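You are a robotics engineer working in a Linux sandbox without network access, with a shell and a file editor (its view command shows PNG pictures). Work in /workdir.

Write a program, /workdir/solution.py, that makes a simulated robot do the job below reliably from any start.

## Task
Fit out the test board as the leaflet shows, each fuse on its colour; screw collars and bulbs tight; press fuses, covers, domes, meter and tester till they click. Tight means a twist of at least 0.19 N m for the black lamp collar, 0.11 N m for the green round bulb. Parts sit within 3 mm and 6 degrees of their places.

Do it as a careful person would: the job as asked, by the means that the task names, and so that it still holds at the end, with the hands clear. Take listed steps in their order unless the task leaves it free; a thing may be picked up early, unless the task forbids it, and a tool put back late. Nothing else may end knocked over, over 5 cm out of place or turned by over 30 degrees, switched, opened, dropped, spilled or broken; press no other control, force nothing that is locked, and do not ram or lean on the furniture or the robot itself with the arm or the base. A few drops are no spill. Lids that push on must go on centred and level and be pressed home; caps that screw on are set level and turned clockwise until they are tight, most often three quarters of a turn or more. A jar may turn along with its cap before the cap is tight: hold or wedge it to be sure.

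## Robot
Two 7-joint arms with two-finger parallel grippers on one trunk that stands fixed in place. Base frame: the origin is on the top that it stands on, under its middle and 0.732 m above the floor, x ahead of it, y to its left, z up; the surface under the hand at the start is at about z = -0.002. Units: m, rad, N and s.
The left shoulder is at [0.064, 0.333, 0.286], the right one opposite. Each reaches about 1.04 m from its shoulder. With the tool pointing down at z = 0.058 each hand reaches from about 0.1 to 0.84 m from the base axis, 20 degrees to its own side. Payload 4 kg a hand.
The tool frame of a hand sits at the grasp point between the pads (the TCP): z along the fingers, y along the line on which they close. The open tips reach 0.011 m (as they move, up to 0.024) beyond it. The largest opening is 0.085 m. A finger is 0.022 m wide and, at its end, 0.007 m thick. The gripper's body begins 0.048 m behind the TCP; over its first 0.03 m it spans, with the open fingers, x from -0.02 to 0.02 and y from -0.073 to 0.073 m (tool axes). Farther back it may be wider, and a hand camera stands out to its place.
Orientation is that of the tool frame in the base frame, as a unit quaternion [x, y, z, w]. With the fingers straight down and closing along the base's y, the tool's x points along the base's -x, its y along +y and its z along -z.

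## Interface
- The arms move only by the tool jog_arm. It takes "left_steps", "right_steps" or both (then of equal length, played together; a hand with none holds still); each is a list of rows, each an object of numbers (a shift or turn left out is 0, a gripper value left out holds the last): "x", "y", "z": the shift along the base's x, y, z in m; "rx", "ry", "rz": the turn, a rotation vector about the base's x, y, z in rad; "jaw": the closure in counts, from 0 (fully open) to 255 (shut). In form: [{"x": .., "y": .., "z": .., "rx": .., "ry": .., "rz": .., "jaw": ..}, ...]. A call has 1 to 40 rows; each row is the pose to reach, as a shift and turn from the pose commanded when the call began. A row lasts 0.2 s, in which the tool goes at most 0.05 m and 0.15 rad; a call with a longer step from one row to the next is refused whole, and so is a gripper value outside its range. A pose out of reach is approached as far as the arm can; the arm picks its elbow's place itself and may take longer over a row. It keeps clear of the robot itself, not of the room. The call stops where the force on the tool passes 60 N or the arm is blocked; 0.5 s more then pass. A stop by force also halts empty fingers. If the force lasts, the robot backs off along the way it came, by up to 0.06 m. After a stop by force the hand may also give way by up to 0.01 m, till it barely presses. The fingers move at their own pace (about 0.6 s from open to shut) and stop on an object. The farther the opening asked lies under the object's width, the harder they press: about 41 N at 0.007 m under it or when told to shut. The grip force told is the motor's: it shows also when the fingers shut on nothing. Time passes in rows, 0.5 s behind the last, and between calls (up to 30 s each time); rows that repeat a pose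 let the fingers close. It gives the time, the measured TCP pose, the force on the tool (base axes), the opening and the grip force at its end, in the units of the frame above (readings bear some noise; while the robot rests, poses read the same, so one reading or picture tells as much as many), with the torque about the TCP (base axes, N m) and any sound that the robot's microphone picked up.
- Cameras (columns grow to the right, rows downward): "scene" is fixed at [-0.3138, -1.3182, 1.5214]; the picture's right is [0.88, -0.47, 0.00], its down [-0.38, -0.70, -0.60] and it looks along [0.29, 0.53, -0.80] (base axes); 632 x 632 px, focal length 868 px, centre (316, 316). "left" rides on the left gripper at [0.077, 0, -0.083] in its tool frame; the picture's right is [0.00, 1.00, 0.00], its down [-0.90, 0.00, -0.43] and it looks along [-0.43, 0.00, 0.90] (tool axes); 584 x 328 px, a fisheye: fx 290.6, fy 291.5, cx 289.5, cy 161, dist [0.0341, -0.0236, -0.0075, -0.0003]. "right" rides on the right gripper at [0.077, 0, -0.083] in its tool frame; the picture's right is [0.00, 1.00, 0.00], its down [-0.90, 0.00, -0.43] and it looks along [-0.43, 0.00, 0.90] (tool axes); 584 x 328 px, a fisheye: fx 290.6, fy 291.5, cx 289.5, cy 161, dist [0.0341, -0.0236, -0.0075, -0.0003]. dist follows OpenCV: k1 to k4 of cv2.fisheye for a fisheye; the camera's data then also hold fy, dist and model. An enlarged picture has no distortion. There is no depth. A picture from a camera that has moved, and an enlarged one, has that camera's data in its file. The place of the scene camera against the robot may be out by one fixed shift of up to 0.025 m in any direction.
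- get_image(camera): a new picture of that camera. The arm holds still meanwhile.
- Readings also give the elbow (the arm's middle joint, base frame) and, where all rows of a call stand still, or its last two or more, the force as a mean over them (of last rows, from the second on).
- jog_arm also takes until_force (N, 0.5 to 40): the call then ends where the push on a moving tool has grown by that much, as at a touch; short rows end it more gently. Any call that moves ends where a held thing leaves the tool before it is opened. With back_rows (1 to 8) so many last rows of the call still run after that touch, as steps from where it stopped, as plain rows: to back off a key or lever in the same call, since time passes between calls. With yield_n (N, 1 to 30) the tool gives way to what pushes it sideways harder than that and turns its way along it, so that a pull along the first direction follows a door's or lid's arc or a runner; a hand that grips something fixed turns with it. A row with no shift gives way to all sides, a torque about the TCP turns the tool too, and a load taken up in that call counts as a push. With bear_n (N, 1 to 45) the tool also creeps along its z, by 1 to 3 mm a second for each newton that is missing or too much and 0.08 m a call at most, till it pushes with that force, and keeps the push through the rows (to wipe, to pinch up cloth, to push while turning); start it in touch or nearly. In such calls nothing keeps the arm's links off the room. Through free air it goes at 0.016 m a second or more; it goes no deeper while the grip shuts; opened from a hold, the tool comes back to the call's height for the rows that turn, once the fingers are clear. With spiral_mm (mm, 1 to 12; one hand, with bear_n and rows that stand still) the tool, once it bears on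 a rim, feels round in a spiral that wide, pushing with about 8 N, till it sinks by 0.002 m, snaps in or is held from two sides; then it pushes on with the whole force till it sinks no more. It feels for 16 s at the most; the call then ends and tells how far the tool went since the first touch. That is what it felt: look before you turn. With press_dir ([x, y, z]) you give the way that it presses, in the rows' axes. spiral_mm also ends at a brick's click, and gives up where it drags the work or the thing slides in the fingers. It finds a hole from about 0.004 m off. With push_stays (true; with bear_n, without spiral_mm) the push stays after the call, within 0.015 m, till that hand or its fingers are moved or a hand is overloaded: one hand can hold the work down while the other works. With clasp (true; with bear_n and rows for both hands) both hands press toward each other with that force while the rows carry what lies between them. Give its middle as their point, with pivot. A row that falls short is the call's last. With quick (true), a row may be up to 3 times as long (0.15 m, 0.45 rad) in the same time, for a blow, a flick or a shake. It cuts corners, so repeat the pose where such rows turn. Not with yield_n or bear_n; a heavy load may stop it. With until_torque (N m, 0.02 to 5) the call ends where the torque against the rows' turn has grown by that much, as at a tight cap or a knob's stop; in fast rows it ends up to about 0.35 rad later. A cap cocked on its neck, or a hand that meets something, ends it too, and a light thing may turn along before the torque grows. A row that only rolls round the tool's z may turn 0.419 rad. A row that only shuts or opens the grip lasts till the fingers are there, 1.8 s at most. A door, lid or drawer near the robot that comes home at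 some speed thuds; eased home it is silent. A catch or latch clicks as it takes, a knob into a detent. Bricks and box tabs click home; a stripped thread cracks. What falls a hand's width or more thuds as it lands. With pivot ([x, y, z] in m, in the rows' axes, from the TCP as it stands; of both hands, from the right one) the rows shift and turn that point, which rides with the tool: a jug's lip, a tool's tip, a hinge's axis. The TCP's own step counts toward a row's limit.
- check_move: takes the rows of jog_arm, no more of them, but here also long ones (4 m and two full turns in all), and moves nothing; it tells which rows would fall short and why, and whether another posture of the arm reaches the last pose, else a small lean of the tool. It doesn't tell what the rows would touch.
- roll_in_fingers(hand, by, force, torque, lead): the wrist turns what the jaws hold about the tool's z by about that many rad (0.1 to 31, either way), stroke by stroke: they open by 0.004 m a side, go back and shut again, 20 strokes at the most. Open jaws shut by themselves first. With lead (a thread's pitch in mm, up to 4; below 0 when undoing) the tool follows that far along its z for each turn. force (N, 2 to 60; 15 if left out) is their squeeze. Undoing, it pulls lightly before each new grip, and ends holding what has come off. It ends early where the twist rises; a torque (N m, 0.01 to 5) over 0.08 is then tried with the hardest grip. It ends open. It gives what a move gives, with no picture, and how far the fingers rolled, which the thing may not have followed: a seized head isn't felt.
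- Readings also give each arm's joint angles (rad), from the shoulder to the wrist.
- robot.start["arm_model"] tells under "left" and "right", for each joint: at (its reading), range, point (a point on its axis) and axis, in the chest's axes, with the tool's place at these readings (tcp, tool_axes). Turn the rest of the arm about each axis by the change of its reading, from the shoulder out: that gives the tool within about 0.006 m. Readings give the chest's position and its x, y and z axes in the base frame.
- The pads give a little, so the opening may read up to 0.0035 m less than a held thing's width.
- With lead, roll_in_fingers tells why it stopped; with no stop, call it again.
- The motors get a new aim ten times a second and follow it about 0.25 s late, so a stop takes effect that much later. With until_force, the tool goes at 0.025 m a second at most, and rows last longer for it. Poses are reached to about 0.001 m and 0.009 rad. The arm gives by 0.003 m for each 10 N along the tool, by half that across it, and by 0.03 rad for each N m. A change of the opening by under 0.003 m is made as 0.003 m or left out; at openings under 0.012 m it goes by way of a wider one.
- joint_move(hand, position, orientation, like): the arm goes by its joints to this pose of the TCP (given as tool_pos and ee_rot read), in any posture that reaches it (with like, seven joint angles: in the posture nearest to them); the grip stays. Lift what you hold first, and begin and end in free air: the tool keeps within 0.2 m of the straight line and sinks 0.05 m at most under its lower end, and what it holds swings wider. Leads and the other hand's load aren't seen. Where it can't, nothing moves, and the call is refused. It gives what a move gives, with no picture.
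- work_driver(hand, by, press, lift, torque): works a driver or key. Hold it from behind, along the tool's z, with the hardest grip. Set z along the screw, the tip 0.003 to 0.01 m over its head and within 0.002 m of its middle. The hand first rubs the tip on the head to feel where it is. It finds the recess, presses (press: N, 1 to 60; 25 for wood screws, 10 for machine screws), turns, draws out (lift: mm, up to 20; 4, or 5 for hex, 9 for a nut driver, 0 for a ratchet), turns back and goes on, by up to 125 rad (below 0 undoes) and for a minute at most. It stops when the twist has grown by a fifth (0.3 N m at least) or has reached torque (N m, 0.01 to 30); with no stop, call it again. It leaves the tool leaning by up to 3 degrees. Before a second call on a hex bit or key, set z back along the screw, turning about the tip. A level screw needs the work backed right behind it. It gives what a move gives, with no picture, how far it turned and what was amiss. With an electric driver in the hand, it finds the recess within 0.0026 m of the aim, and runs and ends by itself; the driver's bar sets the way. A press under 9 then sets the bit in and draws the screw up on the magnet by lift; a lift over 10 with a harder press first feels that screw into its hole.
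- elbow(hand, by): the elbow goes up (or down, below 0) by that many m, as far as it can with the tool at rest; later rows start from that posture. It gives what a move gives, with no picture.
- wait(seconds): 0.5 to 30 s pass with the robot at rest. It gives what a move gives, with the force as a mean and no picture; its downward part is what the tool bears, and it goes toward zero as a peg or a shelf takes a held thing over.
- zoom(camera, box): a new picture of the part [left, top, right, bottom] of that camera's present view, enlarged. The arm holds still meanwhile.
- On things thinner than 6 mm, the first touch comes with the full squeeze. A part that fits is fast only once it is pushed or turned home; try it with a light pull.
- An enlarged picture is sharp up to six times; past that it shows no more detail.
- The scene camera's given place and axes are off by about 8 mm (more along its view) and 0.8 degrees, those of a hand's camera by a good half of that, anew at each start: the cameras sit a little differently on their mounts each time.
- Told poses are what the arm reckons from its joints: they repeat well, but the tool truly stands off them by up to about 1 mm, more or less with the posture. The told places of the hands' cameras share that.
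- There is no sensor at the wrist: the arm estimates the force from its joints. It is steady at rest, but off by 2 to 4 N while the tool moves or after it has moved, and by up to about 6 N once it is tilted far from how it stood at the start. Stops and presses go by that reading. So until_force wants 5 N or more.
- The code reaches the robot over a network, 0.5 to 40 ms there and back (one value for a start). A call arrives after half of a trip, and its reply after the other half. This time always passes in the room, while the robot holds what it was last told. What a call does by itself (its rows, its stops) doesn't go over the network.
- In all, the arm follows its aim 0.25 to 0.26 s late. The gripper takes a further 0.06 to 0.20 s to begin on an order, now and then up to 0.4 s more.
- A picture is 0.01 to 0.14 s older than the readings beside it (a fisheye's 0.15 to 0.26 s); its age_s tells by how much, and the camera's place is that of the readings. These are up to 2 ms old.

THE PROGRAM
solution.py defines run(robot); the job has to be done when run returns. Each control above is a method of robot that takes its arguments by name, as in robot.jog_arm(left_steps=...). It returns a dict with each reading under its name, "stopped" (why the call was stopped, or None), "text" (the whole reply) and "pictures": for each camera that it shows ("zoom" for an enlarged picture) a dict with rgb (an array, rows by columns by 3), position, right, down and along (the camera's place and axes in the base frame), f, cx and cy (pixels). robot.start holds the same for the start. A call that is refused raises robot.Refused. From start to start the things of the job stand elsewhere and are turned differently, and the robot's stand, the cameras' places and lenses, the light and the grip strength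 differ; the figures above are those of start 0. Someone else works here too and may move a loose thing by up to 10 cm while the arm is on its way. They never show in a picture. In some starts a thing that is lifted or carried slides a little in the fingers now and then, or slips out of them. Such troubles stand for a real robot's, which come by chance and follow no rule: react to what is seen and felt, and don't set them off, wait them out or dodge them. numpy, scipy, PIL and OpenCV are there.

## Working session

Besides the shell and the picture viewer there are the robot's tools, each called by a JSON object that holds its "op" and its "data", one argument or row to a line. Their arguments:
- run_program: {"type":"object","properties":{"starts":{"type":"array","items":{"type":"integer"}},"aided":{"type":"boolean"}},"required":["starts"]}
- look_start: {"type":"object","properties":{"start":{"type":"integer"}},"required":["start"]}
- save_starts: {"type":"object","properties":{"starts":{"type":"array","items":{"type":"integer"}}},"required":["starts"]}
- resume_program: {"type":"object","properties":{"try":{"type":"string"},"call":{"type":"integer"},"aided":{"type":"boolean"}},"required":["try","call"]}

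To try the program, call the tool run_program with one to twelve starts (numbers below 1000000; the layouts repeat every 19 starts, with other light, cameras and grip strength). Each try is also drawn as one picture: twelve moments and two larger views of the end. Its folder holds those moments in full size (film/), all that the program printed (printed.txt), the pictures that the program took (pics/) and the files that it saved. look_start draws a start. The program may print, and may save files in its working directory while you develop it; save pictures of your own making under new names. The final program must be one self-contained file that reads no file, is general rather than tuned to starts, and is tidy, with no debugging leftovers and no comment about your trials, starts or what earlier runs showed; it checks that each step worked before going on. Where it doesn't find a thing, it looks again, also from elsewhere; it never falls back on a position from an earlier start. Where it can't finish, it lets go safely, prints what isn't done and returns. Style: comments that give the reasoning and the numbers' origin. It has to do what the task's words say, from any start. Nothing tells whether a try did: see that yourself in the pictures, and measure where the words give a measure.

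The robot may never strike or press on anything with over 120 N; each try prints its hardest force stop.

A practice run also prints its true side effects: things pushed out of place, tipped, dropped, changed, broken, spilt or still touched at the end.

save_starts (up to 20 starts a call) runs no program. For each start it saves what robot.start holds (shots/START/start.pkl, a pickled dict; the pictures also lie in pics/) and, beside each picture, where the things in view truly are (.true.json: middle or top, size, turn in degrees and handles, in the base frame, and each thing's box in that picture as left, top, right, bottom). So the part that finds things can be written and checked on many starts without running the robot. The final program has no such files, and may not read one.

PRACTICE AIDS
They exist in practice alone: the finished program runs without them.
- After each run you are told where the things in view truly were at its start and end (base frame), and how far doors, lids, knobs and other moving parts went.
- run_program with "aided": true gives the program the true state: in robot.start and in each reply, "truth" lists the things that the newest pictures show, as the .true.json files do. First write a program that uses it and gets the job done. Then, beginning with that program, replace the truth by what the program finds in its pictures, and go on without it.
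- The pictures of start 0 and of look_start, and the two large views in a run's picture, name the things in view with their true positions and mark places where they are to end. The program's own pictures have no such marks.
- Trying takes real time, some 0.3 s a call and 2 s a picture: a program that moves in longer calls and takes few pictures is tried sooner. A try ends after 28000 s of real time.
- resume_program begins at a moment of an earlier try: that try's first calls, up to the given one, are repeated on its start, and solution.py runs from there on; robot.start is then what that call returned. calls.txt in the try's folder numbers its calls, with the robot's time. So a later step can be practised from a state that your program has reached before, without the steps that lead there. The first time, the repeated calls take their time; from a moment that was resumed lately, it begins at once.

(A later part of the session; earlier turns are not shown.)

{"op": "run_program", "data": {
  "starts": [152,153,155,156,157,159,160,163,164,167,169,170]
}}

```text
start 152: the program ran to its end; ended at 1051 s after 472 calls; force stops 0; side effects: none; picture: runs/026_start152/film.png
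truly, at the start (base frame, m): porcelain tumbler switch middle [0.432, 0.023, 0.013], turned -7.0 degrees; porcelain lamp holder middle [0.081, -0.424, 0.008], turned -74.0 degrees; porcelain tumbler switch middle [0.258, -0.05, 0.013], turned 76.0 degrees; porcelain lamp holder middle [0.141, -0.833, 0.008], turned 19.0 degrees; red cartridge fuse middle [0.033, -0.132, 0.004], turned 97.0 degrees; yellow cartridge fuse middle [0.175, -0.092, 0.004], turned 133.0 degrees; blue cartridge fuse middle [0.024, -0.086, 0.004], turned 94.0 degrees; porcelain fuse cover middle [0.426, -0.315, 0.009], turned -91.0 degrees; porcelain fuse cover middle [0.528, -0.154, 0.009], turned 41.0 degrees; porcelain fuse cover middle [0.099, 0.087, 0.009], turned 114.0 degrees; brown switch dome middle [0.279, 0.039, 0.006], turned 41.0 degrees; brown switch dome middle [0.341, -0.748, 0.006], turned 118.0 degrees; square volt meter middle [0.589, -0.045, 0.009], turned -169.0 degrees; orange socket tester middle [0.264, -0.844, 0.015], turned -110.0 degrees; black lamp collar middle [0.152, -0.67, 0.008], turned 49.0 degrees; black lamp collar middle [0.496, -0.751, 0.008], turned -15.0 degrees
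truly, at the end (base frame, m): porcelain tumbler switch middle [0.219, -0.406, 0.037], turned -89.0 degrees; porcelain lamp holder middle [0.324, -0.49, 0.032], turned -24.0 degrees; porcelain tumbler switch middle [0.221, -0.491, 0.037], turned -89.0 degrees; porcelain lamp holder middle [0.323, -0.403, 0.032], turned 82.0 degrees; red cartridge fuse middle [0.216, -0.203, 0.03], turned -89.0 degrees; yellow cartridge fuse middle [0.217, -0.261, 0.03], turned -89.0 degrees; blue cartridge fuse middle [0.218, -0.319, 0.03], turned -89.0 degrees; porcelain fuse cover middle [0.216, -0.203, 0.033], turned -89.0 degrees; porcelain fuse cover middle [0.217, -0.261, 0.033], turned -89.0 degrees; porcelain fuse cover middle [0.218, -0.319, 0.033], turned 91.0 degrees; brown switch dome middle [0.22, -0.491, 0.03], turned -66.0 degrees; brown switch dome middle [0.219, -0.405, 0.03], turned 123.0 degrees; square volt meter middle [0.32, -0.216, 0.027], turned -89.0 degrees; orange socket tester middle [0.322, -0.301, 0.037], turned -89.0 degrees; black lamp collar middle [0.324, -0.489, 0.032], turned 96.0 degrees; black lamp collar middle [0.323, -0.403, 0.032], turned 15.0 degrees
Trying again: this cover belongs on another fuse
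The board is fitted out.

start 153: the program ran to its end; ended at 1094 s after 496 calls; force stops 0; side effects: none; picture: runs/026_start153/film.png
truly, at the start (base frame, m): porcelain tumbler switch middle [0.635, 0.357, 0.017], turned 134.0 degrees; porcelain lamp holder middle [0.459, -0.32, 0.012], turned 91.0 degrees; porcelain tumbler switch middle [0.689, 0.169, 0.017], turned 13.0 degrees; porcelain lamp holder middle [0.404, -0.428, 0.012], turned -80.0 degrees; red cartridge fuse middle [0.443, 0.555, 0.008], turned 97.0 degrees; yellow cartridge fuse middle [0.349, 0.388, 0.008], turned -134.0 degrees; blue cartridge fuse middle [0.185, 0.173, 0.008], turned 158.0 degrees; porcelain fuse cover middle [0.452, 0.345, 0.013], turned -103.0 degrees; porcelain fuse cover middle [0.369, 0.48, 0.013], turned -125.0 degrees; porcelain fuse cover middle [0.677, 0.502, 0.013], turned -118.0 degrees; brown switch dome middle [0.514, 0.452, 0.01], turned 110.0 degrees; brown switch dome middle [0.248, -0.399, 0.01], turned -97.0 degrees; square volt meter middle [0.592, 0.27, 0.013], turned 88.0 degrees; orange socket tester middle [0.062, -0.212, 0.019], turned -118.0 degrees; black lamp collar middle [0.314, -0.313, 0.012], turned -140.0 degrees; black lamp collar middle [0.519, 0.005, 0.012], turned -86.0 degrees
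truly, at the end (base frame, m): porcelain tumbler switch middle [0.31, 0.025, 0.041], turned 80.0 degrees; porcelain lamp holder middle [0.413, 0.007, 0.036], turned 154.0 degrees; porcelain tumbler switch middle [0.295, -0.059, 0.041], turned -99.0 degrees; porcelain lamp holder middle [0.397, -0.078, 0.036], turned -32.0 degrees; red cartridge fuse middle [0.348, 0.224, 0.034], turned 79.0 degrees; yellow cartridge fuse middle [0.337, 0.167, 0.034], turned -101.0 degrees; blue cartridge fuse middle [0.327, 0.11, 0.034], turned 79.0 degrees; porcelain fuse cover middle [0.347, 0.224, 0.037], turned -101.0 degrees; porcelain fuse cover middle [0.337, 0.167, 0.037], turned -101.0 degrees; porcelain fuse cover middle [0.326, 0.11, 0.037], turned -101.0 degrees; brown switch dome middle [0.31, 0.026, 0.034], turned 29.0 degrees; brown switch dome middle [0.295, -0.059, 0.034], turned -73.0 degrees; square volt meter middle [0.447, 0.191, 0.031], turned -101.0 degrees; orange socket tester middle [0.431, 0.107, 0.041], turned -101.0 degrees; black lamp collar middle [0.397, -0.078, 0.036], turned -108.0 degrees; black lamp collar middle [0.413, 0.007, 0.036], turned -68.0 degrees
Trying again: this cover belongs on another fuse
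The board is fitted out.

start 155: the program ran to its end; ended at 764 s after 488 calls; force stops 0; side effects: none; picture: runs/026_start155/film.png
truly, at the start (base frame, m): porcelain tumbler switch middle [0.425, -0.586, 0.011], turned 35.0 degrees; porcelain lamp holder middle [0.387, -1.059, 0.006], turned -171.0 degrees; porcelain tumbler switch middle [0.506, -0.303, 0.011], turned -124.0 degrees; porcelain lamp holder middle [0.228, -1.0, 0.006], turned -100.0 degrees; red cartridge fuse middle [0.166, -0.228, 0.002], turned 64.0 degrees; yellow cartridge fuse middle [0.439, -0.226, 0.002], turned -74.0 degrees; blue cartridge fuse middle [0.234, -0.179, 0.002], turned 84.0 degrees; porcelain fuse cover middle [0.305, -0.311, 0.007], turned 97.0 degrees; porcelain fuse cover middle [0.423, -0.124, 0.007], turned -143.0 degrees; porcelain fuse cover middle [0.052, -0.198, 0.007], turned -14.0 degrees; brown switch dome middle [0.452, -0.492, 0.004], turned -15.0 degrees; brown switch dome middle [0.183, -1.14, 0.004], turned -38.0 degrees; square volt meter middle [0.547, -0.475, 0.007], turned -73.0 degrees; orange socket tester middle [0.32, -0.986, 0.013], turned 141.0 degrees; black lamp collar middle [-0.028, -1.034, 0.006], turned -77.0 degrees; black lamp collar middle [0.083, -0.915, 0.006], turned 156.0 degrees
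truly, at the end (base frame, m): porcelain tumbler switch middle [0.425, -0.586, 0.011], turned 35.0 degrees; porcelain lamp holder middle [0.387, -1.059, 0.006], turned -171.0 degrees; porcelain tumbler switch middle [0.506, -0.303, 0.011], turned -124.0 degrees; porcelain lamp holder middle [0.228, -1.0, 0.006], turned -100.0 degrees; red cartridge fuse middle [0.218, -0.457, 0.028], turned -95.0 degrees; yellow cartridge fuse middle [0.212, -0.515, 0.028], turned -95.0 degrees; blue cartridge fuse middle [0.208, -0.572, 0.028], turned 85.0 degrees; porcelain fuse cover middle [0.217, -0.457, 0.031], turned 85.0 degrees; porcelain fuse cover middle [-0.052, -0.71, 0.007], turned 0.0 degrees; porcelain fuse cover middle [0.208, -0.572, 0.031], turned -95.0 degrees; brown switch dome middle [0.452, -0.492, 0.004], turned -15.0 degrees; brown switch dome middle [0.183, -1.14, 0.004], turned -38.0 degrees; square volt meter middle [0.547, -0.475, 0.007], turned -73.0 degrees; orange socket tester middle [0.32, -0.986, 0.013], turned 141.0 degrees; black lamp collar middle [-0.028, -1.034, 0.006], turned -77.0 degrees; black lamp collar middle [0.083, -0.915, 0.006], turned 156.0 degrees
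Trying again: this cover belongs on another fuse
Trying again: a move was cut short: stopped in row 5 (right hand): the held thing left the tool; the commanded pose is now the measured one
Trying again: the fuse cover does not go in
Trying again: this cover belongs on another fuse
Trying again: this cover belongs on another fuse
Trying again: the fuse cover does not go in
Trying again: the fuse cover is not where it was
Trying again: the fuse cover does not go in
Trying again: the fuse cover does not go in
Trying again: the fuse cover does not go in
Trying again: a move was cut short: stopped in row 5 (right hand): the held thing left the tool; the commanded pose is now the measured one
Trying again: the fuse cover does not go in
Giving up: a fuse cover could not be found or fitted
Not done: fuse cover, switch, switch, switch dome, switch dome, meter, tester, lamp holder, lamp holder, lamp collar, lamp collar, bulb, bulb

start 156: the program ran to its end; ended at 1105 s after 517 calls; force stops 0; side effects: none; picture: runs/026_start156/film.png
truly, at the start (base frame, m): porcelain tumbler switch middle [0.544, 0.317, 0.016], turned -158.0 degrees; porcelain lamp holder middle [0.542, -0.497, 0.011], turned 91.0 degrees; porcelain tumbler switch middle [0.471, 0.08, 0.016], turned -82.0 degrees; porcelain lamp holder middle [0.44, -0.49, 0.011], turned -54.0 degrees; red cartridge fuse middle [0.39, 0.36, 0.007], turned 146.0 degrees; yellow cartridge fuse middle [0.464, 0.148, 0.007], turned 107.0 degrees; blue cartridge fuse middle [0.208, 0.212, 0.007], turned -14.0 degrees; porcelain fuse cover middle [0.235, 0.107, 0.012], turned -136.0 degrees; porcelain fuse cover middle [0.307, 0.198, 0.012], turned 73.0 degrees; porcelain fuse cover middle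 [0.015, 0.153, 0.012], turned 132.0 degrees; brown switch dome middle [0.455, 0.236, 0.009], turned -97.0 degrees; brown switch dome middle [0.43, -0.633, 0.009], turned -149.0 degrees; square volt meter middle [0.537, -0.286, 0.012], turned 147.0 degrees; orange socket tester middle [0.16, -0.405, 0.018], turned -61.0 degrees; black lamp collar middle [0.485, -0.182, 0.011], turned -39.0 degrees; black lamp collar middle [0.528, -0.644, 0.011], turned -61.0 degrees
truly, at the end (base frame, m): porcelain tumbler switch middle [0.319, -0.292, 0.04], turned 103.0 degrees; porcelain lamp holder middle [0.421, -0.268, 0.035], turned 107.0 degrees; porcelain tumbler switch middle [0.299, -0.208, 0.04], turned -75.0 degrees; porcelain lamp holder middle [0.4, -0.183, 0.035], turned -5.0 degrees; red cartridge fuse middle [0.25, -0.012, 0.033], turned 104.0 degrees; yellow cartridge fuse middle [0.264, -0.069, 0.033], turned 104.0 degrees; blue cartridge fuse middle [0.278, -0.125, 0.033], turned -76.0 degrees; porcelain fuse cover middle [0.25, -0.012, 0.036], turned -76.0 degrees; porcelain fuse cover middle [0.264, -0.069, 0.036], turned 104.0 degrees; porcelain fuse cover middle [0.278, -0.125, 0.036], turned 104.0 degrees; brown switch dome middle [0.299, -0.208, 0.033], turned -141.0 degrees; brown switch dome middle [0.319, -0.292, 0.033], turned -148.0 degrees; square volt meter middle [0.354, -0.002, 0.03], turned -76.0 degrees; orange socket tester middle [0.375, -0.084, 0.04], turned -76.0 degrees; black lamp collar middle [0.4, -0.183, 0.035], turned -26.0 degrees; black lamp collar middle [0.42, -0.267, 0.035], turned -17.0 degrees
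Trying again: the red fuse is not where it was
Trying again: this cover belongs on another fuse
Trying again: this cover belongs on another fuse
The board is fitted out.

start 157: the program ran to its end; ended at 1039 s after 476 calls; force stops 0; side effects: none; picture: runs/026_start157/film.png
truly, at the start (base frame, m): porcelain tumbler switch middle [0.551, 0.163, 0.018], turned 2.0 degrees; porcelain lamp holder middle [0.244, -0.341, 0.013], turned -27.0 degrees; porcelain tumbler switch middle [0.535, 0.293, 0.018], turned 52.0 degrees; porcelain lamp holder middle [0.264, -0.465, 0.013], turned 94.0 degrees; red cartridge fuse middle [0.454, 0.389, 0.008], turned 56.0 degrees; yellow cartridge fuse middle [0.292, 0.47, 0.008], turned -175.0 degrees; blue cartridge fuse middle [0.186, 0.195, 0.008], turned 143.0 degrees; porcelain fuse cover middle [0.352, 0.406, 0.013], turned -30.0 degrees; porcelain fuse cover middle [0.176, 0.337, 0.013], turned -31.0 degrees; porcelain fuse cover middle [0.631, 0.389, 0.013], turned 100.0 degrees; brown switch dome middle [0.574, 0.49, 0.01], turned 53.0 degrees; brown switch dome middle [0.363, -0.301, 0.01], turned 149.0 degrees; square volt meter middle [0.508, 0.093, 0.014], turned 87.0 degrees; orange socket tester middle [0.183, -0.039, 0.019], turned -92.0 degrees; black lamp collar middle [0.525, -0.404, 0.012], turned -151.0 degrees; black lamp collar middle [0.132, -0.139, 0.012], turned -107.0 degrees
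truly, at the end (base frame, m): porcelain tumbler switch middle [0.283, 0.015, 0.042], turned 79.0 degrees; porcelain lamp holder middle [0.385, -0.009, 0.037], turned -3.0 degrees; porcelain tumbler switch middle [0.264, -0.069, 0.042], turned 77.0 degrees; porcelain lamp holder middle [0.364, -0.092, 0.037], turned 156.0 degrees; red cartridge fuse middle [0.328, 0.212, 0.034], turned 77.0 degrees; yellow cartridge fuse middle [0.315, 0.155, 0.034], turned 77.0 degrees; blue cartridge fuse middle [0.302, 0.099, 0.034], turned 77.0 degrees; porcelain fuse cover middle [0.327, 0.212, 0.037], turned -103.0 degrees; porcelain fuse cover middle [0.314, 0.155, 0.037], turned 77.0 degrees; porcelain fuse cover middle [0.302, 0.099, 0.037], turned 77.0 degrees; brown switch dome middle [0.283, 0.015, 0.034], turned -26.0 degrees; brown switch dome middle [0.264, -0.069, 0.034], turned -158.0 degrees; square volt meter middle [0.425, 0.174, 0.032], turned -103.0 degrees; orange socket tester middle [0.407, 0.091, 0.041], turned -103.0 degrees; black lamp collar middle [0.384, -0.008, 0.036], turned -32.0 degrees; black lamp collar middle [0.365, -0.092, 0.036], turned -88.0 degrees
Trying again: a move was cut short: stopped in row 3 (left hand): the held thing left the tool; the commanded pose is now the measured one
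The board is fitted out.

start 159: the program ran to its end; ended at 1074 s after 512 calls; force stops 0; side effects: none; picture: runs/026_start159/film.png
truly, at the start (base frame, m): porcelain tumbler switch middle [0.467, 0.412, 0.016], turned -59.0 degrees; porcelain lamp holder middle [0.546, -0.603, 0.011], turned -5.0 degrees; porcelain tumbler switch middle [0.558, 0.109, 0.016], turned -127.0 degrees; porcelain lamp holder middle [0.133, -0.225, 0.011], turned -93.0 degrees; red cartridge fuse middle [0.169, 0.253, 0.007], turned -38.0 degrees; yellow cartridge fuse middle [0.34, 0.188, 0.007], turned -74.0 degrees; blue cartridge fuse middle [0.18, 0.181, 0.007], turned 118.0 degrees; porcelain fuse cover middle [0.556, 0.336, 0.012], turned -142.0 degrees; porcelain fuse cover middle [0.551, 0.236, 0.012], turned 31.0 degrees; porcelain fuse cover middle [0.449, 0.204, 0.012], turned 10.0 degrees; brown switch dome middle [0.302, 0.332, 0.009], turned -73.0 degrees; brown switch dome middle [0.616, -0.511, 0.009], turned -106.0 degrees; square volt meter middle [0.4, 0.305, 0.012], turned 157.0 degrees; orange socket tester middle [0.492, -0.466, 0.018], turned -151.0 degrees; black lamp collar middle [0.503, -0.157, 0.011], turned 164.0 degrees; black lamp collar middle [0.42, -0.468, 0.011], turned -85.0 degrees
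truly, at the end (base frame, m): porcelain tumbler switch middle [0.271, -0.153, 0.04], turned -84.0 degrees; porcelain lamp holder middle [0.375, -0.144, 0.035], turned 51.0 degrees; porcelain tumbler switch middle [0.278, -0.238, 0.04], turned -84.0 degrees; porcelain lamp holder middle [0.381, -0.228, 0.035], turned -90.0 degrees; red cartridge fuse middle [0.255, 0.05, 0.033], turned 95.0 degrees; yellow cartridge fuse middle [0.259, -0.008, 0.033], turned -85.0 degrees; blue cartridge fuse middle [0.264, -0.066, 0.033], turned 95.0 degrees; porcelain fuse cover middle [0.254, 0.05, 0.036], turned -86.0 degrees; porcelain fuse cover middle [0.259, -0.008, 0.036], turned -85.0 degrees; porcelain fuse cover middle [0.264, -0.066, 0.036], turned -85.0 degrees; brown switch dome middle [0.278, -0.237, 0.033], turned -172.0 degrees; brown switch dome middle [0.271, -0.152, 0.033], turned -23.0 degrees; square volt meter middle [0.359, 0.043, 0.03], turned -86.0 degrees; orange socket tester middle [0.367, -0.042, 0.04], turned -85.0 degrees; black lamp collar middle [0.374, -0.143, 0.035], turned 118.0 degrees; black lamp collar middle [0.381, -0.229, 0.035], turned -48.0 degrees
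Trying again: a move was cut short: stopped in row 5 (left hand): the held thing left the tool; the commanded pose is now the measured one
The board is fitted out.

start 160: the program ran to its end; ended at 1126 s after 565 calls; force stops 0; side effects: none; picture: runs/026_start160/film.png
truly, at the start (base frame, m): porcelain tumbler switch middle [0.546, -0.071, 0.017], turned -24.0 degrees; porcelain lamp holder middle [0.21, -0.839, 0.012], turned 110.0 degrees; porcelain tumbler switch middle [0.457, -0.034, 0.017], turned 65.0 degrees; porcelain lamp holder middle [0.429, -0.648, 0.012], turned 72.0 degrees; red cartridge fuse middle [0.441, 0.186, 0.008], turned -44.0 degrees; yellow cartridge fuse middle [0.119, -0.086, 0.008], turned 177.0 degrees; blue cartridge fuse middle [0.162, 0.026, 0.008], turned 161.0 degrees; porcelain fuse cover middle [0.681, -0.056, 0.012], turned 55.0 degrees; porcelain fuse cover middle [0.538, 0.152, 0.012], turned 122.0 degrees; porcelain fuse cover middle [0.341, 0.06, 0.012], turned -38.0 degrees; brown switch dome middle [0.197, 0.119, 0.009], turned 178.0 degrees; brown switch dome middle [0.25, -0.747, 0.009], turned -107.0 degrees; square volt meter middle [0.496, -0.275, 0.013], turned -95.0 degrees; orange socket tester middle [0.272, -0.507, 0.019], turned 175.0 degrees; black lamp collar middle [0.526, -0.722, 0.011], turned 10.0 degrees; black lamp collar middle [0.257, -0.649, 0.011], turned -26.0 degrees
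truly, at the end (base frame, m): porcelain tumbler switch middle [0.281, -0.427, 0.041], turned -92.0 degrees; porcelain lamp holder middle [0.384, -0.432, 0.036], turned 165.0 degrees; porcelain tumbler switch middle [0.285, -0.341, 0.041], turned 89.0 degrees; porcelain lamp holder middle [0.389, -0.347, 0.036], turned 133.0 degrees; red cartridge fuse middle [0.296, -0.139, 0.034], turned -93.0 degrees; blue cartridge fuse middle [0.29, -0.255, 0.034], turned -93.0 degrees; porcelain fuse cover middle [0.295, -0.139, 0.037], turned -93.0 degrees; porcelain fuse cover middle [0.292, -0.197, 0.037], turned 87.0 degrees; porcelain fuse cover middle [0.289, -0.255, 0.037], turned 87.0 degrees; brown switch dome middle [0.284, -0.341, 0.034], turned 55.0 degrees; brown switch dome middle [0.28, -0.427, 0.034], turned -112.0 degrees; square volt meter middle [0.398, -0.16, 0.031], turned -93.0 degrees; orange socket tester middle [0.394, -0.245, 0.04], turned -93.0 degrees; black lamp collar middle [0.388, -0.347, 0.036], turned 21.0 degrees; black lamp collar middle [0.384, -0.432, 0.036], turned 12.0 degrees; green round bulb middle [0.388, -0.347, 0.064], turned 154.0 degrees
Trying again: this cover belongs on another fuse
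Trying again: the tester does not go in
Trying again: the bulb does not sit in the fingers as it should
Trying again: the bulb does not sit in the fingers as it should
The board is fitted out.

start 163: the program ran to its end; ended at 1100 s after 543 calls; force stops 0; side effects: none; picture: runs/026_start163/film.png
truly, at the start (base frame, m): porcelain tumbler switch middle [0.695, 0.259, 0.018], turned 137.0 degrees; porcelain lamp holder middle [0.457, -0.491, 0.013], turned -78.0 degrees; porcelain tumbler switch middle [0.23, 0.135, 0.018], turned 110.0 degrees; porcelain lamp holder middle [0.54, -0.419, 0.013], turned 16.0 degrees; red cartridge fuse middle [0.16, 0.353, 0.008], turned -145.0 degrees; yellow cartridge fuse middle [0.157, -0.127, 0.008], turned -48.0 degrees; blue cartridge fuse middle [0.141, 0.257, 0.008], turned 119.0 degrees; porcelain fuse cover middle [0.502, 0.085, 0.013], turned -170.0 degrees; porcelain fuse cover middle [0.307, 0.107, 0.013], turned -174.0 degrees; porcelain fuse cover middle [0.306, 0.24, 0.013], turned -51.0 degrees; brown switch dome middle [0.49, 0.26, 0.01], turned -68.0 degrees; brown switch dome middle [0.246, -0.524, 0.01], turned 82.0 degrees; square volt meter middle [0.487, -0.072, 0.014], turned 88.0 degrees; orange socket tester middle [0.523, -0.607, 0.019], turned -108.0 degrees; black lamp collar middle [0.134, -0.528, 0.012], turned -107.0 degrees; black lamp collar middle [0.441, -0.608, 0.012], turned -57.0 degrees
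truly, at the end (base frame, m): porcelain tumbler switch middle [0.301, -0.271, 0.042], turned -91.0 degrees; porcelain lamp holder middle [0.403, -0.184, 0.037], turned -20.0 degrees; porcelain tumbler switch middle [0.299, -0.185, 0.042], turned 92.0 degrees; porcelain lamp holder middle [0.404, -0.271, 0.037], turned 74.0 degrees; red cartridge fuse middle [0.298, 0.017, 0.034], turned -90.0 degrees; yellow cartridge fuse middle [0.299, -0.041, 0.034], turned 90.0 degrees; blue cartridge fuse middle [0.3, -0.099, 0.035], turned -90.0 degrees; porcelain fuse cover middle [0.298, 0.017, 0.037], turned -89.0 degrees; porcelain fuse cover middle [0.299, -0.041, 0.037], turned 90.0 degrees; porcelain fuse cover middle [0.299, -0.099, 0.037], turned -90.0 degrees; brown switch dome middle [0.3, -0.185, 0.034], turned -110.0 degrees; brown switch dome middle [0.301, -0.271, 0.034], turned -167.0 degrees; square volt meter middle [0.403, 0.003, 0.032], turned -89.0 degrees; orange socket tester middle [0.404, -0.082, 0.041], turned -90.0 degrees; black lamp collar middle [0.405, -0.27, 0.036], turned -40.0 degrees; black lamp collar middle [0.404, -0.184, 0.036], turned 5.0 degrees
Trying again: this cover belongs on another fuse
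Trying again: a move was cut short: stopped in row 3 (left hand): the held thing left the tool; the commanded pose is now the measured one
The board is fitted out.

start 164: the program ran to its end; ended at 1113 s after 532 calls; force stops 0; side effects: none; picture: runs/026_start164/film.png
truly, at the start (base frame, m): porcelain tumbler switch middle [0.483, -0.097, 0.017], turned -134.0 degrees; porcelain lamp holder middle [0.157, -0.343, 0.012], turned -143.0 degrees; porcelain tumbler switch middle [0.597, 0.154, 0.017], turned 134.0 degrees; porcelain lamp holder middle [0.286, -0.503, 0.012], turned -4.0 degrees; red cartridge fuse middle [0.358, 0.132, 0.008], turned -88.0 degrees; yellow cartridge fuse middle [0.456, 0.105, 0.008], turned 121.0 degrees; blue cartridge fuse middle [0.163, -0.092, 0.008], turned -133.0 degrees; porcelain fuse cover middle [0.577, 0.074, 0.013], turned 114.0 degrees; porcelain fuse cover middle [0.162, 0.155, 0.013], turned 152.0 degrees; porcelain fuse cover middle [0.501, 0.371, 0.013], turned -133.0 degrees; brown switch dome middle [0.338, 0.233, 0.01], turned 108.0 degrees; brown switch dome middle [0.508, -0.656, 0.01], turned 70.0 degrees; square volt meter middle [0.501, -0.009, 0.013], turned 98.0 degrees; orange socket tester middle [0.19, -0.227, 0.019], turned -19.0 degrees; black lamp collar middle [0.479, -0.539, 0.012], turned -138.0 degrees; black lamp collar middle [0.162, -0.544, 0.012], turned 124.0 degrees
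truly, at the end (base frame, m): porcelain tumbler switch middle [0.283, -0.293, 0.041], turned -91.0 degrees; porcelain lamp holder middle [0.387, -0.291, 0.036], turned 31.0 degrees; porcelain tumbler switch middle [0.281, -0.208, 0.041], turned 91.0 degrees; porcelain lamp holder middle [0.385, -0.205, 0.036], turned 64.0 degrees; red cartridge fuse middle [0.277, -0.005, 0.034], turned -89.0 degrees; yellow cartridge fuse middle [0.278, -0.063, 0.034], turned 91.0 degrees; blue cartridge fuse middle [0.279, -0.121, 0.034], turned -89.0 degrees; porcelain fuse cover middle [0.277, -0.005, 0.037], turned 91.0 degrees; porcelain fuse cover middle [0.278, -0.063, 0.037], turned 91.0 degrees; porcelain fuse cover middle [0.279, -0.121, 0.037], turned 91.0 degrees; brown switch dome middle [0.282, -0.293, 0.034], turned 49.0 degrees; brown switch dome middle [0.281, -0.207, 0.034], turned 171.0 degrees; square volt meter middle [0.381, -0.018, 0.031], turned -89.0 degrees; orange socket tester middle [0.383, -0.103, 0.041], turned -89.0 degrees; black lamp collar middle [0.385, -0.205, 0.036], turned -97.0 degrees; black lamp collar middle [0.386, -0.291, 0.036], turned 162.0 degrees
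Trying again: this cover belongs on another fuse
Trying again: this cover belongs on another fuse
Trying again: the bulb does not sit in the fingers as it should
Trying again: the bulb does not sit in the fingers as it should
The board is fitted out.

start 167: the program ran to its end; ended at 1100 s after 526 calls; force stops 0; side effects: none; picture: runs/026_start167/film.png
truly, at the start (base frame, m): porcelain tumbler switch middle [0.115, -0.236, 0.011], turned 54.0 degrees; porcelain lamp holder middle [0.476, -0.654, 0.006], turned -66.0 degrees; porcelain tumbler switch middle [0.106, -0.068, 0.011], turned 110.0 degrees; porcelain lamp holder middle [0.41, -0.726, 0.006], turned -35.0 degrees; red cartridge fuse middle [0.17, 0.086, 0.002], turned -79.0 degrees; yellow cartridge fuse middle [0.441, -0.011, 0.002], turned -36.0 degrees; blue cartridge fuse middle [0.385, 0.114, 0.002], turned 50.0 degrees; porcelain fuse cover middle [0.102, 0.098, 0.007], turned 177.0 degrees; porcelain fuse cover middle [0.264, -0.005, 0.007], turned 71.0 degrees; porcelain fuse cover middle [0.36, 0.054, 0.007], turned -95.0 degrees; brown switch dome middle [0.514, -0.127, 0.004], turned -85.0 degrees; brown switch dome middle [0.482, -0.85, 0.004], turned -9.0 degrees; square volt meter middle [0.475, -0.29, 0.007], turned 176.0 degrees; orange socket tester middle [0.158, -0.434, 0.013], turned 115.0 degrees; black lamp collar middle [0.478, -0.374, 0.006], turned -63.0 degrees; black lamp collar middle [0.213, -0.754, 0.006], turned -115.0 degrees
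truly, at the end (base frame, m): porcelain tumbler switch middle [0.251, -0.417, 0.035], turned -94.0 degrees; porcelain lamp holder middle [0.348, -0.51, 0.03], turned -61.0 degrees; porcelain tumbler switch middle [0.243, -0.502, 0.035], turned -94.0 degrees; porcelain lamp holder middle [0.355, -0.424, 0.03], turned -5.0 degrees; red cartridge fuse middle [0.267, -0.215, 0.028], turned -94.0 degrees; yellow cartridge fuse middle [0.262, -0.272, 0.028], turned 86.0 degrees; blue cartridge fuse middle [0.257, -0.33, 0.028], turned 86.0 degrees; porcelain fuse cover middle [0.266, -0.214, 0.031], turned 85.0 degrees; porcelain fuse cover middle [0.261, -0.272, 0.031], turned 86.0 degrees; porcelain fuse cover middle [0.257, -0.33, 0.031], turned -94.0 degrees; brown switch dome middle [0.244, -0.502, 0.028], turned -167.0 degrees; brown switch dome middle [0.25, -0.416, 0.028], turned -63.0 degrees; square volt meter middle [0.368, -0.238, 0.025], turned -94.0 degrees; orange socket tester middle [0.362, -0.322, 0.034], turned -94.0 degrees; black lamp collar middle [0.347, -0.51, 0.03], turned -99.0 degrees; black lamp collar middle [0.354, -0.424, 0.03], turned -120.0 degrees
Trying again: a move was cut short: stopped in row 5 (left hand): the held thing left the tool; the commanded pose is now the measured one
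Trying again: a move was cut short: stopped (left hand): the held thing left the tool; the commanded pose is now the measured one
Trying again: the lamp holder is not where it was
The board is fitted out.

start 169: the program ran to its end; ended at 1114 s after 529 calls; force stops 0; side effects: none; picture: runs/026_start169/film.png
truly, at the start (base frame, m): porcelain tumbler switch middle [0.182, 0.147, 0.01], turned 151.0 degrees; porcelain lamp holder middle [0.075, -0.522, 0.005], turned -92.0 degrees; porcelain tumbler switch middle [0.282, 0.062, 0.01], turned 40.0 degrees; porcelain lamp holder middle [0.063, -0.421, 0.005], turned 176.0 degrees; red cartridge fuse middle [0.377, 0.076, 0.001], turned -117.0 degrees; yellow cartridge fuse middle [0.412, 0.16, 0.001], turned 104.0 degrees; blue cartridge fuse middle [0.229, 0.258, 0.001], turned 106.0 degrees; porcelain fuse cover middle [0.47, -0.183, 0.006], turned 73.0 degrees; porcelain fuse cover middle [0.447, 0.053, 0.006], turned 178.0 degrees; porcelain fuse cover middle [0.352, 0.245, 0.006], turned -74.0 degrees; brown switch dome middle [0.609, -0.041, 0.003], turned 165.0 degrees; brown switch dome middle [0.362, -0.648, 0.003], turned -96.0 degrees; square volt meter middle [0.471, -0.275, 0.006], turned 10.0 degrees; orange socket tester middle [0.547, -0.62, 0.012], turned -85.0 degrees; black lamp collar middle [0.481, -0.693, 0.005], turned -8.0 degrees; black lamp collar middle [0.214, -0.662, 0.005], turned 64.0 degrees
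truly, at the end (base frame, m): porcelain tumbler switch middle [0.225, -0.344, 0.034], turned -94.0 degrees; porcelain lamp holder middle [0.337, -0.27, 0.029], turned -25.0 degrees; porcelain tumbler switch middle [0.234, -0.259, 0.034], turned 85.0 degrees; porcelain lamp holder middle [0.328, -0.354, 0.029], turned -99.0 degrees; red cartridge fuse middle [0.255, -0.057, 0.027], turned -96.0 degrees; yellow cartridge fuse middle [0.249, -0.115, 0.027], turned 84.0 degrees; blue cartridge fuse middle [0.242, -0.173, 0.027], turned 84.0 degrees; porcelain fuse cover middle [0.255, -0.057, 0.03], turned 84.0 degrees; porcelain fuse cover middle [0.249, -0.115, 0.03], turned 84.0 degrees; porcelain fuse cover middle [0.242, -0.173, 0.03], turned -96.0 degrees; brown switch dome middle [0.233, -0.258, 0.027], turned 127.0 degrees; brown switch dome middle [0.224, -0.344, 0.027], turned -67.0 degrees; square volt meter middle [0.357, -0.083, 0.025], turned -96.0 degrees; orange socket tester middle [0.348, -0.168, 0.033], turned -96.0 degrees; black lamp collar middle [0.337, -0.269, 0.029], turned 46.0 degrees; black lamp collar middle [0.328, -0.355, 0.029], turned 117.0 degrees
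Trying again: this cover belongs on another fuse
Trying again: this cover belongs on another fuse
Trying again: this cover belongs on another fuse
The board is fitted out.

start 170: the program ran to its end; ended at 1029 s after 486 calls; force stops 0; side effects: none; picture: runs/026_start170/film.png
truly, at the start (base frame, m): porcelain tumbler switch middle [0.523, -0.149, 0.018], turned 49.0 degrees; porcelain lamp holder middle [0.408, -0.787, 0.013], turned 171.0 degrees; porcelain tumbler switch middle [0.357, 0.067, 0.018], turned 39.0 degrees; porcelain lamp holder middle [0.131, -0.423, 0.013], turned -115.0 degrees; red cartridge fuse middle [0.444, 0.038, 0.009], turned 32.0 degrees; yellow cartridge fuse middle [0.145, 0.05, 0.009], turned -49.0 degrees; blue cartridge fuse middle [0.136, -0.174, 0.009], turned 0.0 degrees; porcelain fuse cover middle [0.201, -0.307, 0.014], turned -177.0 degrees; porcelain fuse cover middle [0.61, -0.045, 0.014], turned 90.0 degrees; porcelain fuse cover middle [0.44, -0.066, 0.014], turned 112.0 degrees; brown switch dome middle [0.535, 0.068, 0.011], turned 172.0 degrees; brown switch dome middle [0.316, -0.76, 0.011], turned -111.0 degrees; square volt meter middle [0.277, -0.044, 0.014], turned 73.0 degrees; orange socket tester middle [0.544, -0.353, 0.02], turned 83.0 degrees; black lamp collar middle [0.741, -0.728, 0.013], turned 105.0 degrees; black lamp collar middle [0.542, -0.833, 0.013], turned 51.0 degrees
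truly, at the end (base frame, m): porcelain tumbler switch middle [0.347, -0.503, 0.042], turned -82.0 degrees; porcelain lamp holder middle [0.438, -0.403, 0.037], turned -144.0 degrees; porcelain tumbler switch middle [0.335, -0.418, 0.042], turned -82.0 degrees; porcelain lamp holder middle [0.45, -0.488, 0.037], turned -93.0 degrees; red cartridge fuse middle [0.305, -0.217, 0.035], turned 98.0 degrees; yellow cartridge fuse middle [0.314, -0.275, 0.035], turned -82.0 degrees; blue cartridge fuse middle [0.322, -0.332, 0.035], turned 98.0 degrees; porcelain fuse cover middle [0.305, -0.217, 0.038], turned 98.0 degrees; porcelain fuse cover middle [0.314, -0.275, 0.038], turned 99.0 degrees; porcelain fuse cover middle [0.322, -0.332, 0.038], turned 98.0 degrees; brown switch dome middle [0.335, -0.417, 0.035], turned 80.0 degrees; brown switch dome middle [0.347, -0.502, 0.035], turned -85.0 degrees; square volt meter middle [0.41, -0.217, 0.032], turned -81.0 degrees; orange socket tester middle [0.423, -0.301, 0.041], turned -81.0 degrees; black lamp collar middle [0.45, -0.487, 0.037], turned 84.0 degrees; black lamp collar middle [0.437, -0.402, 0.037], turned 89.0 degrees
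Trying again: this cover belongs on another fuse
Trying again: this cover belongs on another fuse
Trying again: this cover belongs on another fuse
Trying again: a move was cut short: stopped in row 3 (right hand): the held thing left the tool; the commanded pose is now the measured one
The board is fitted out.
```

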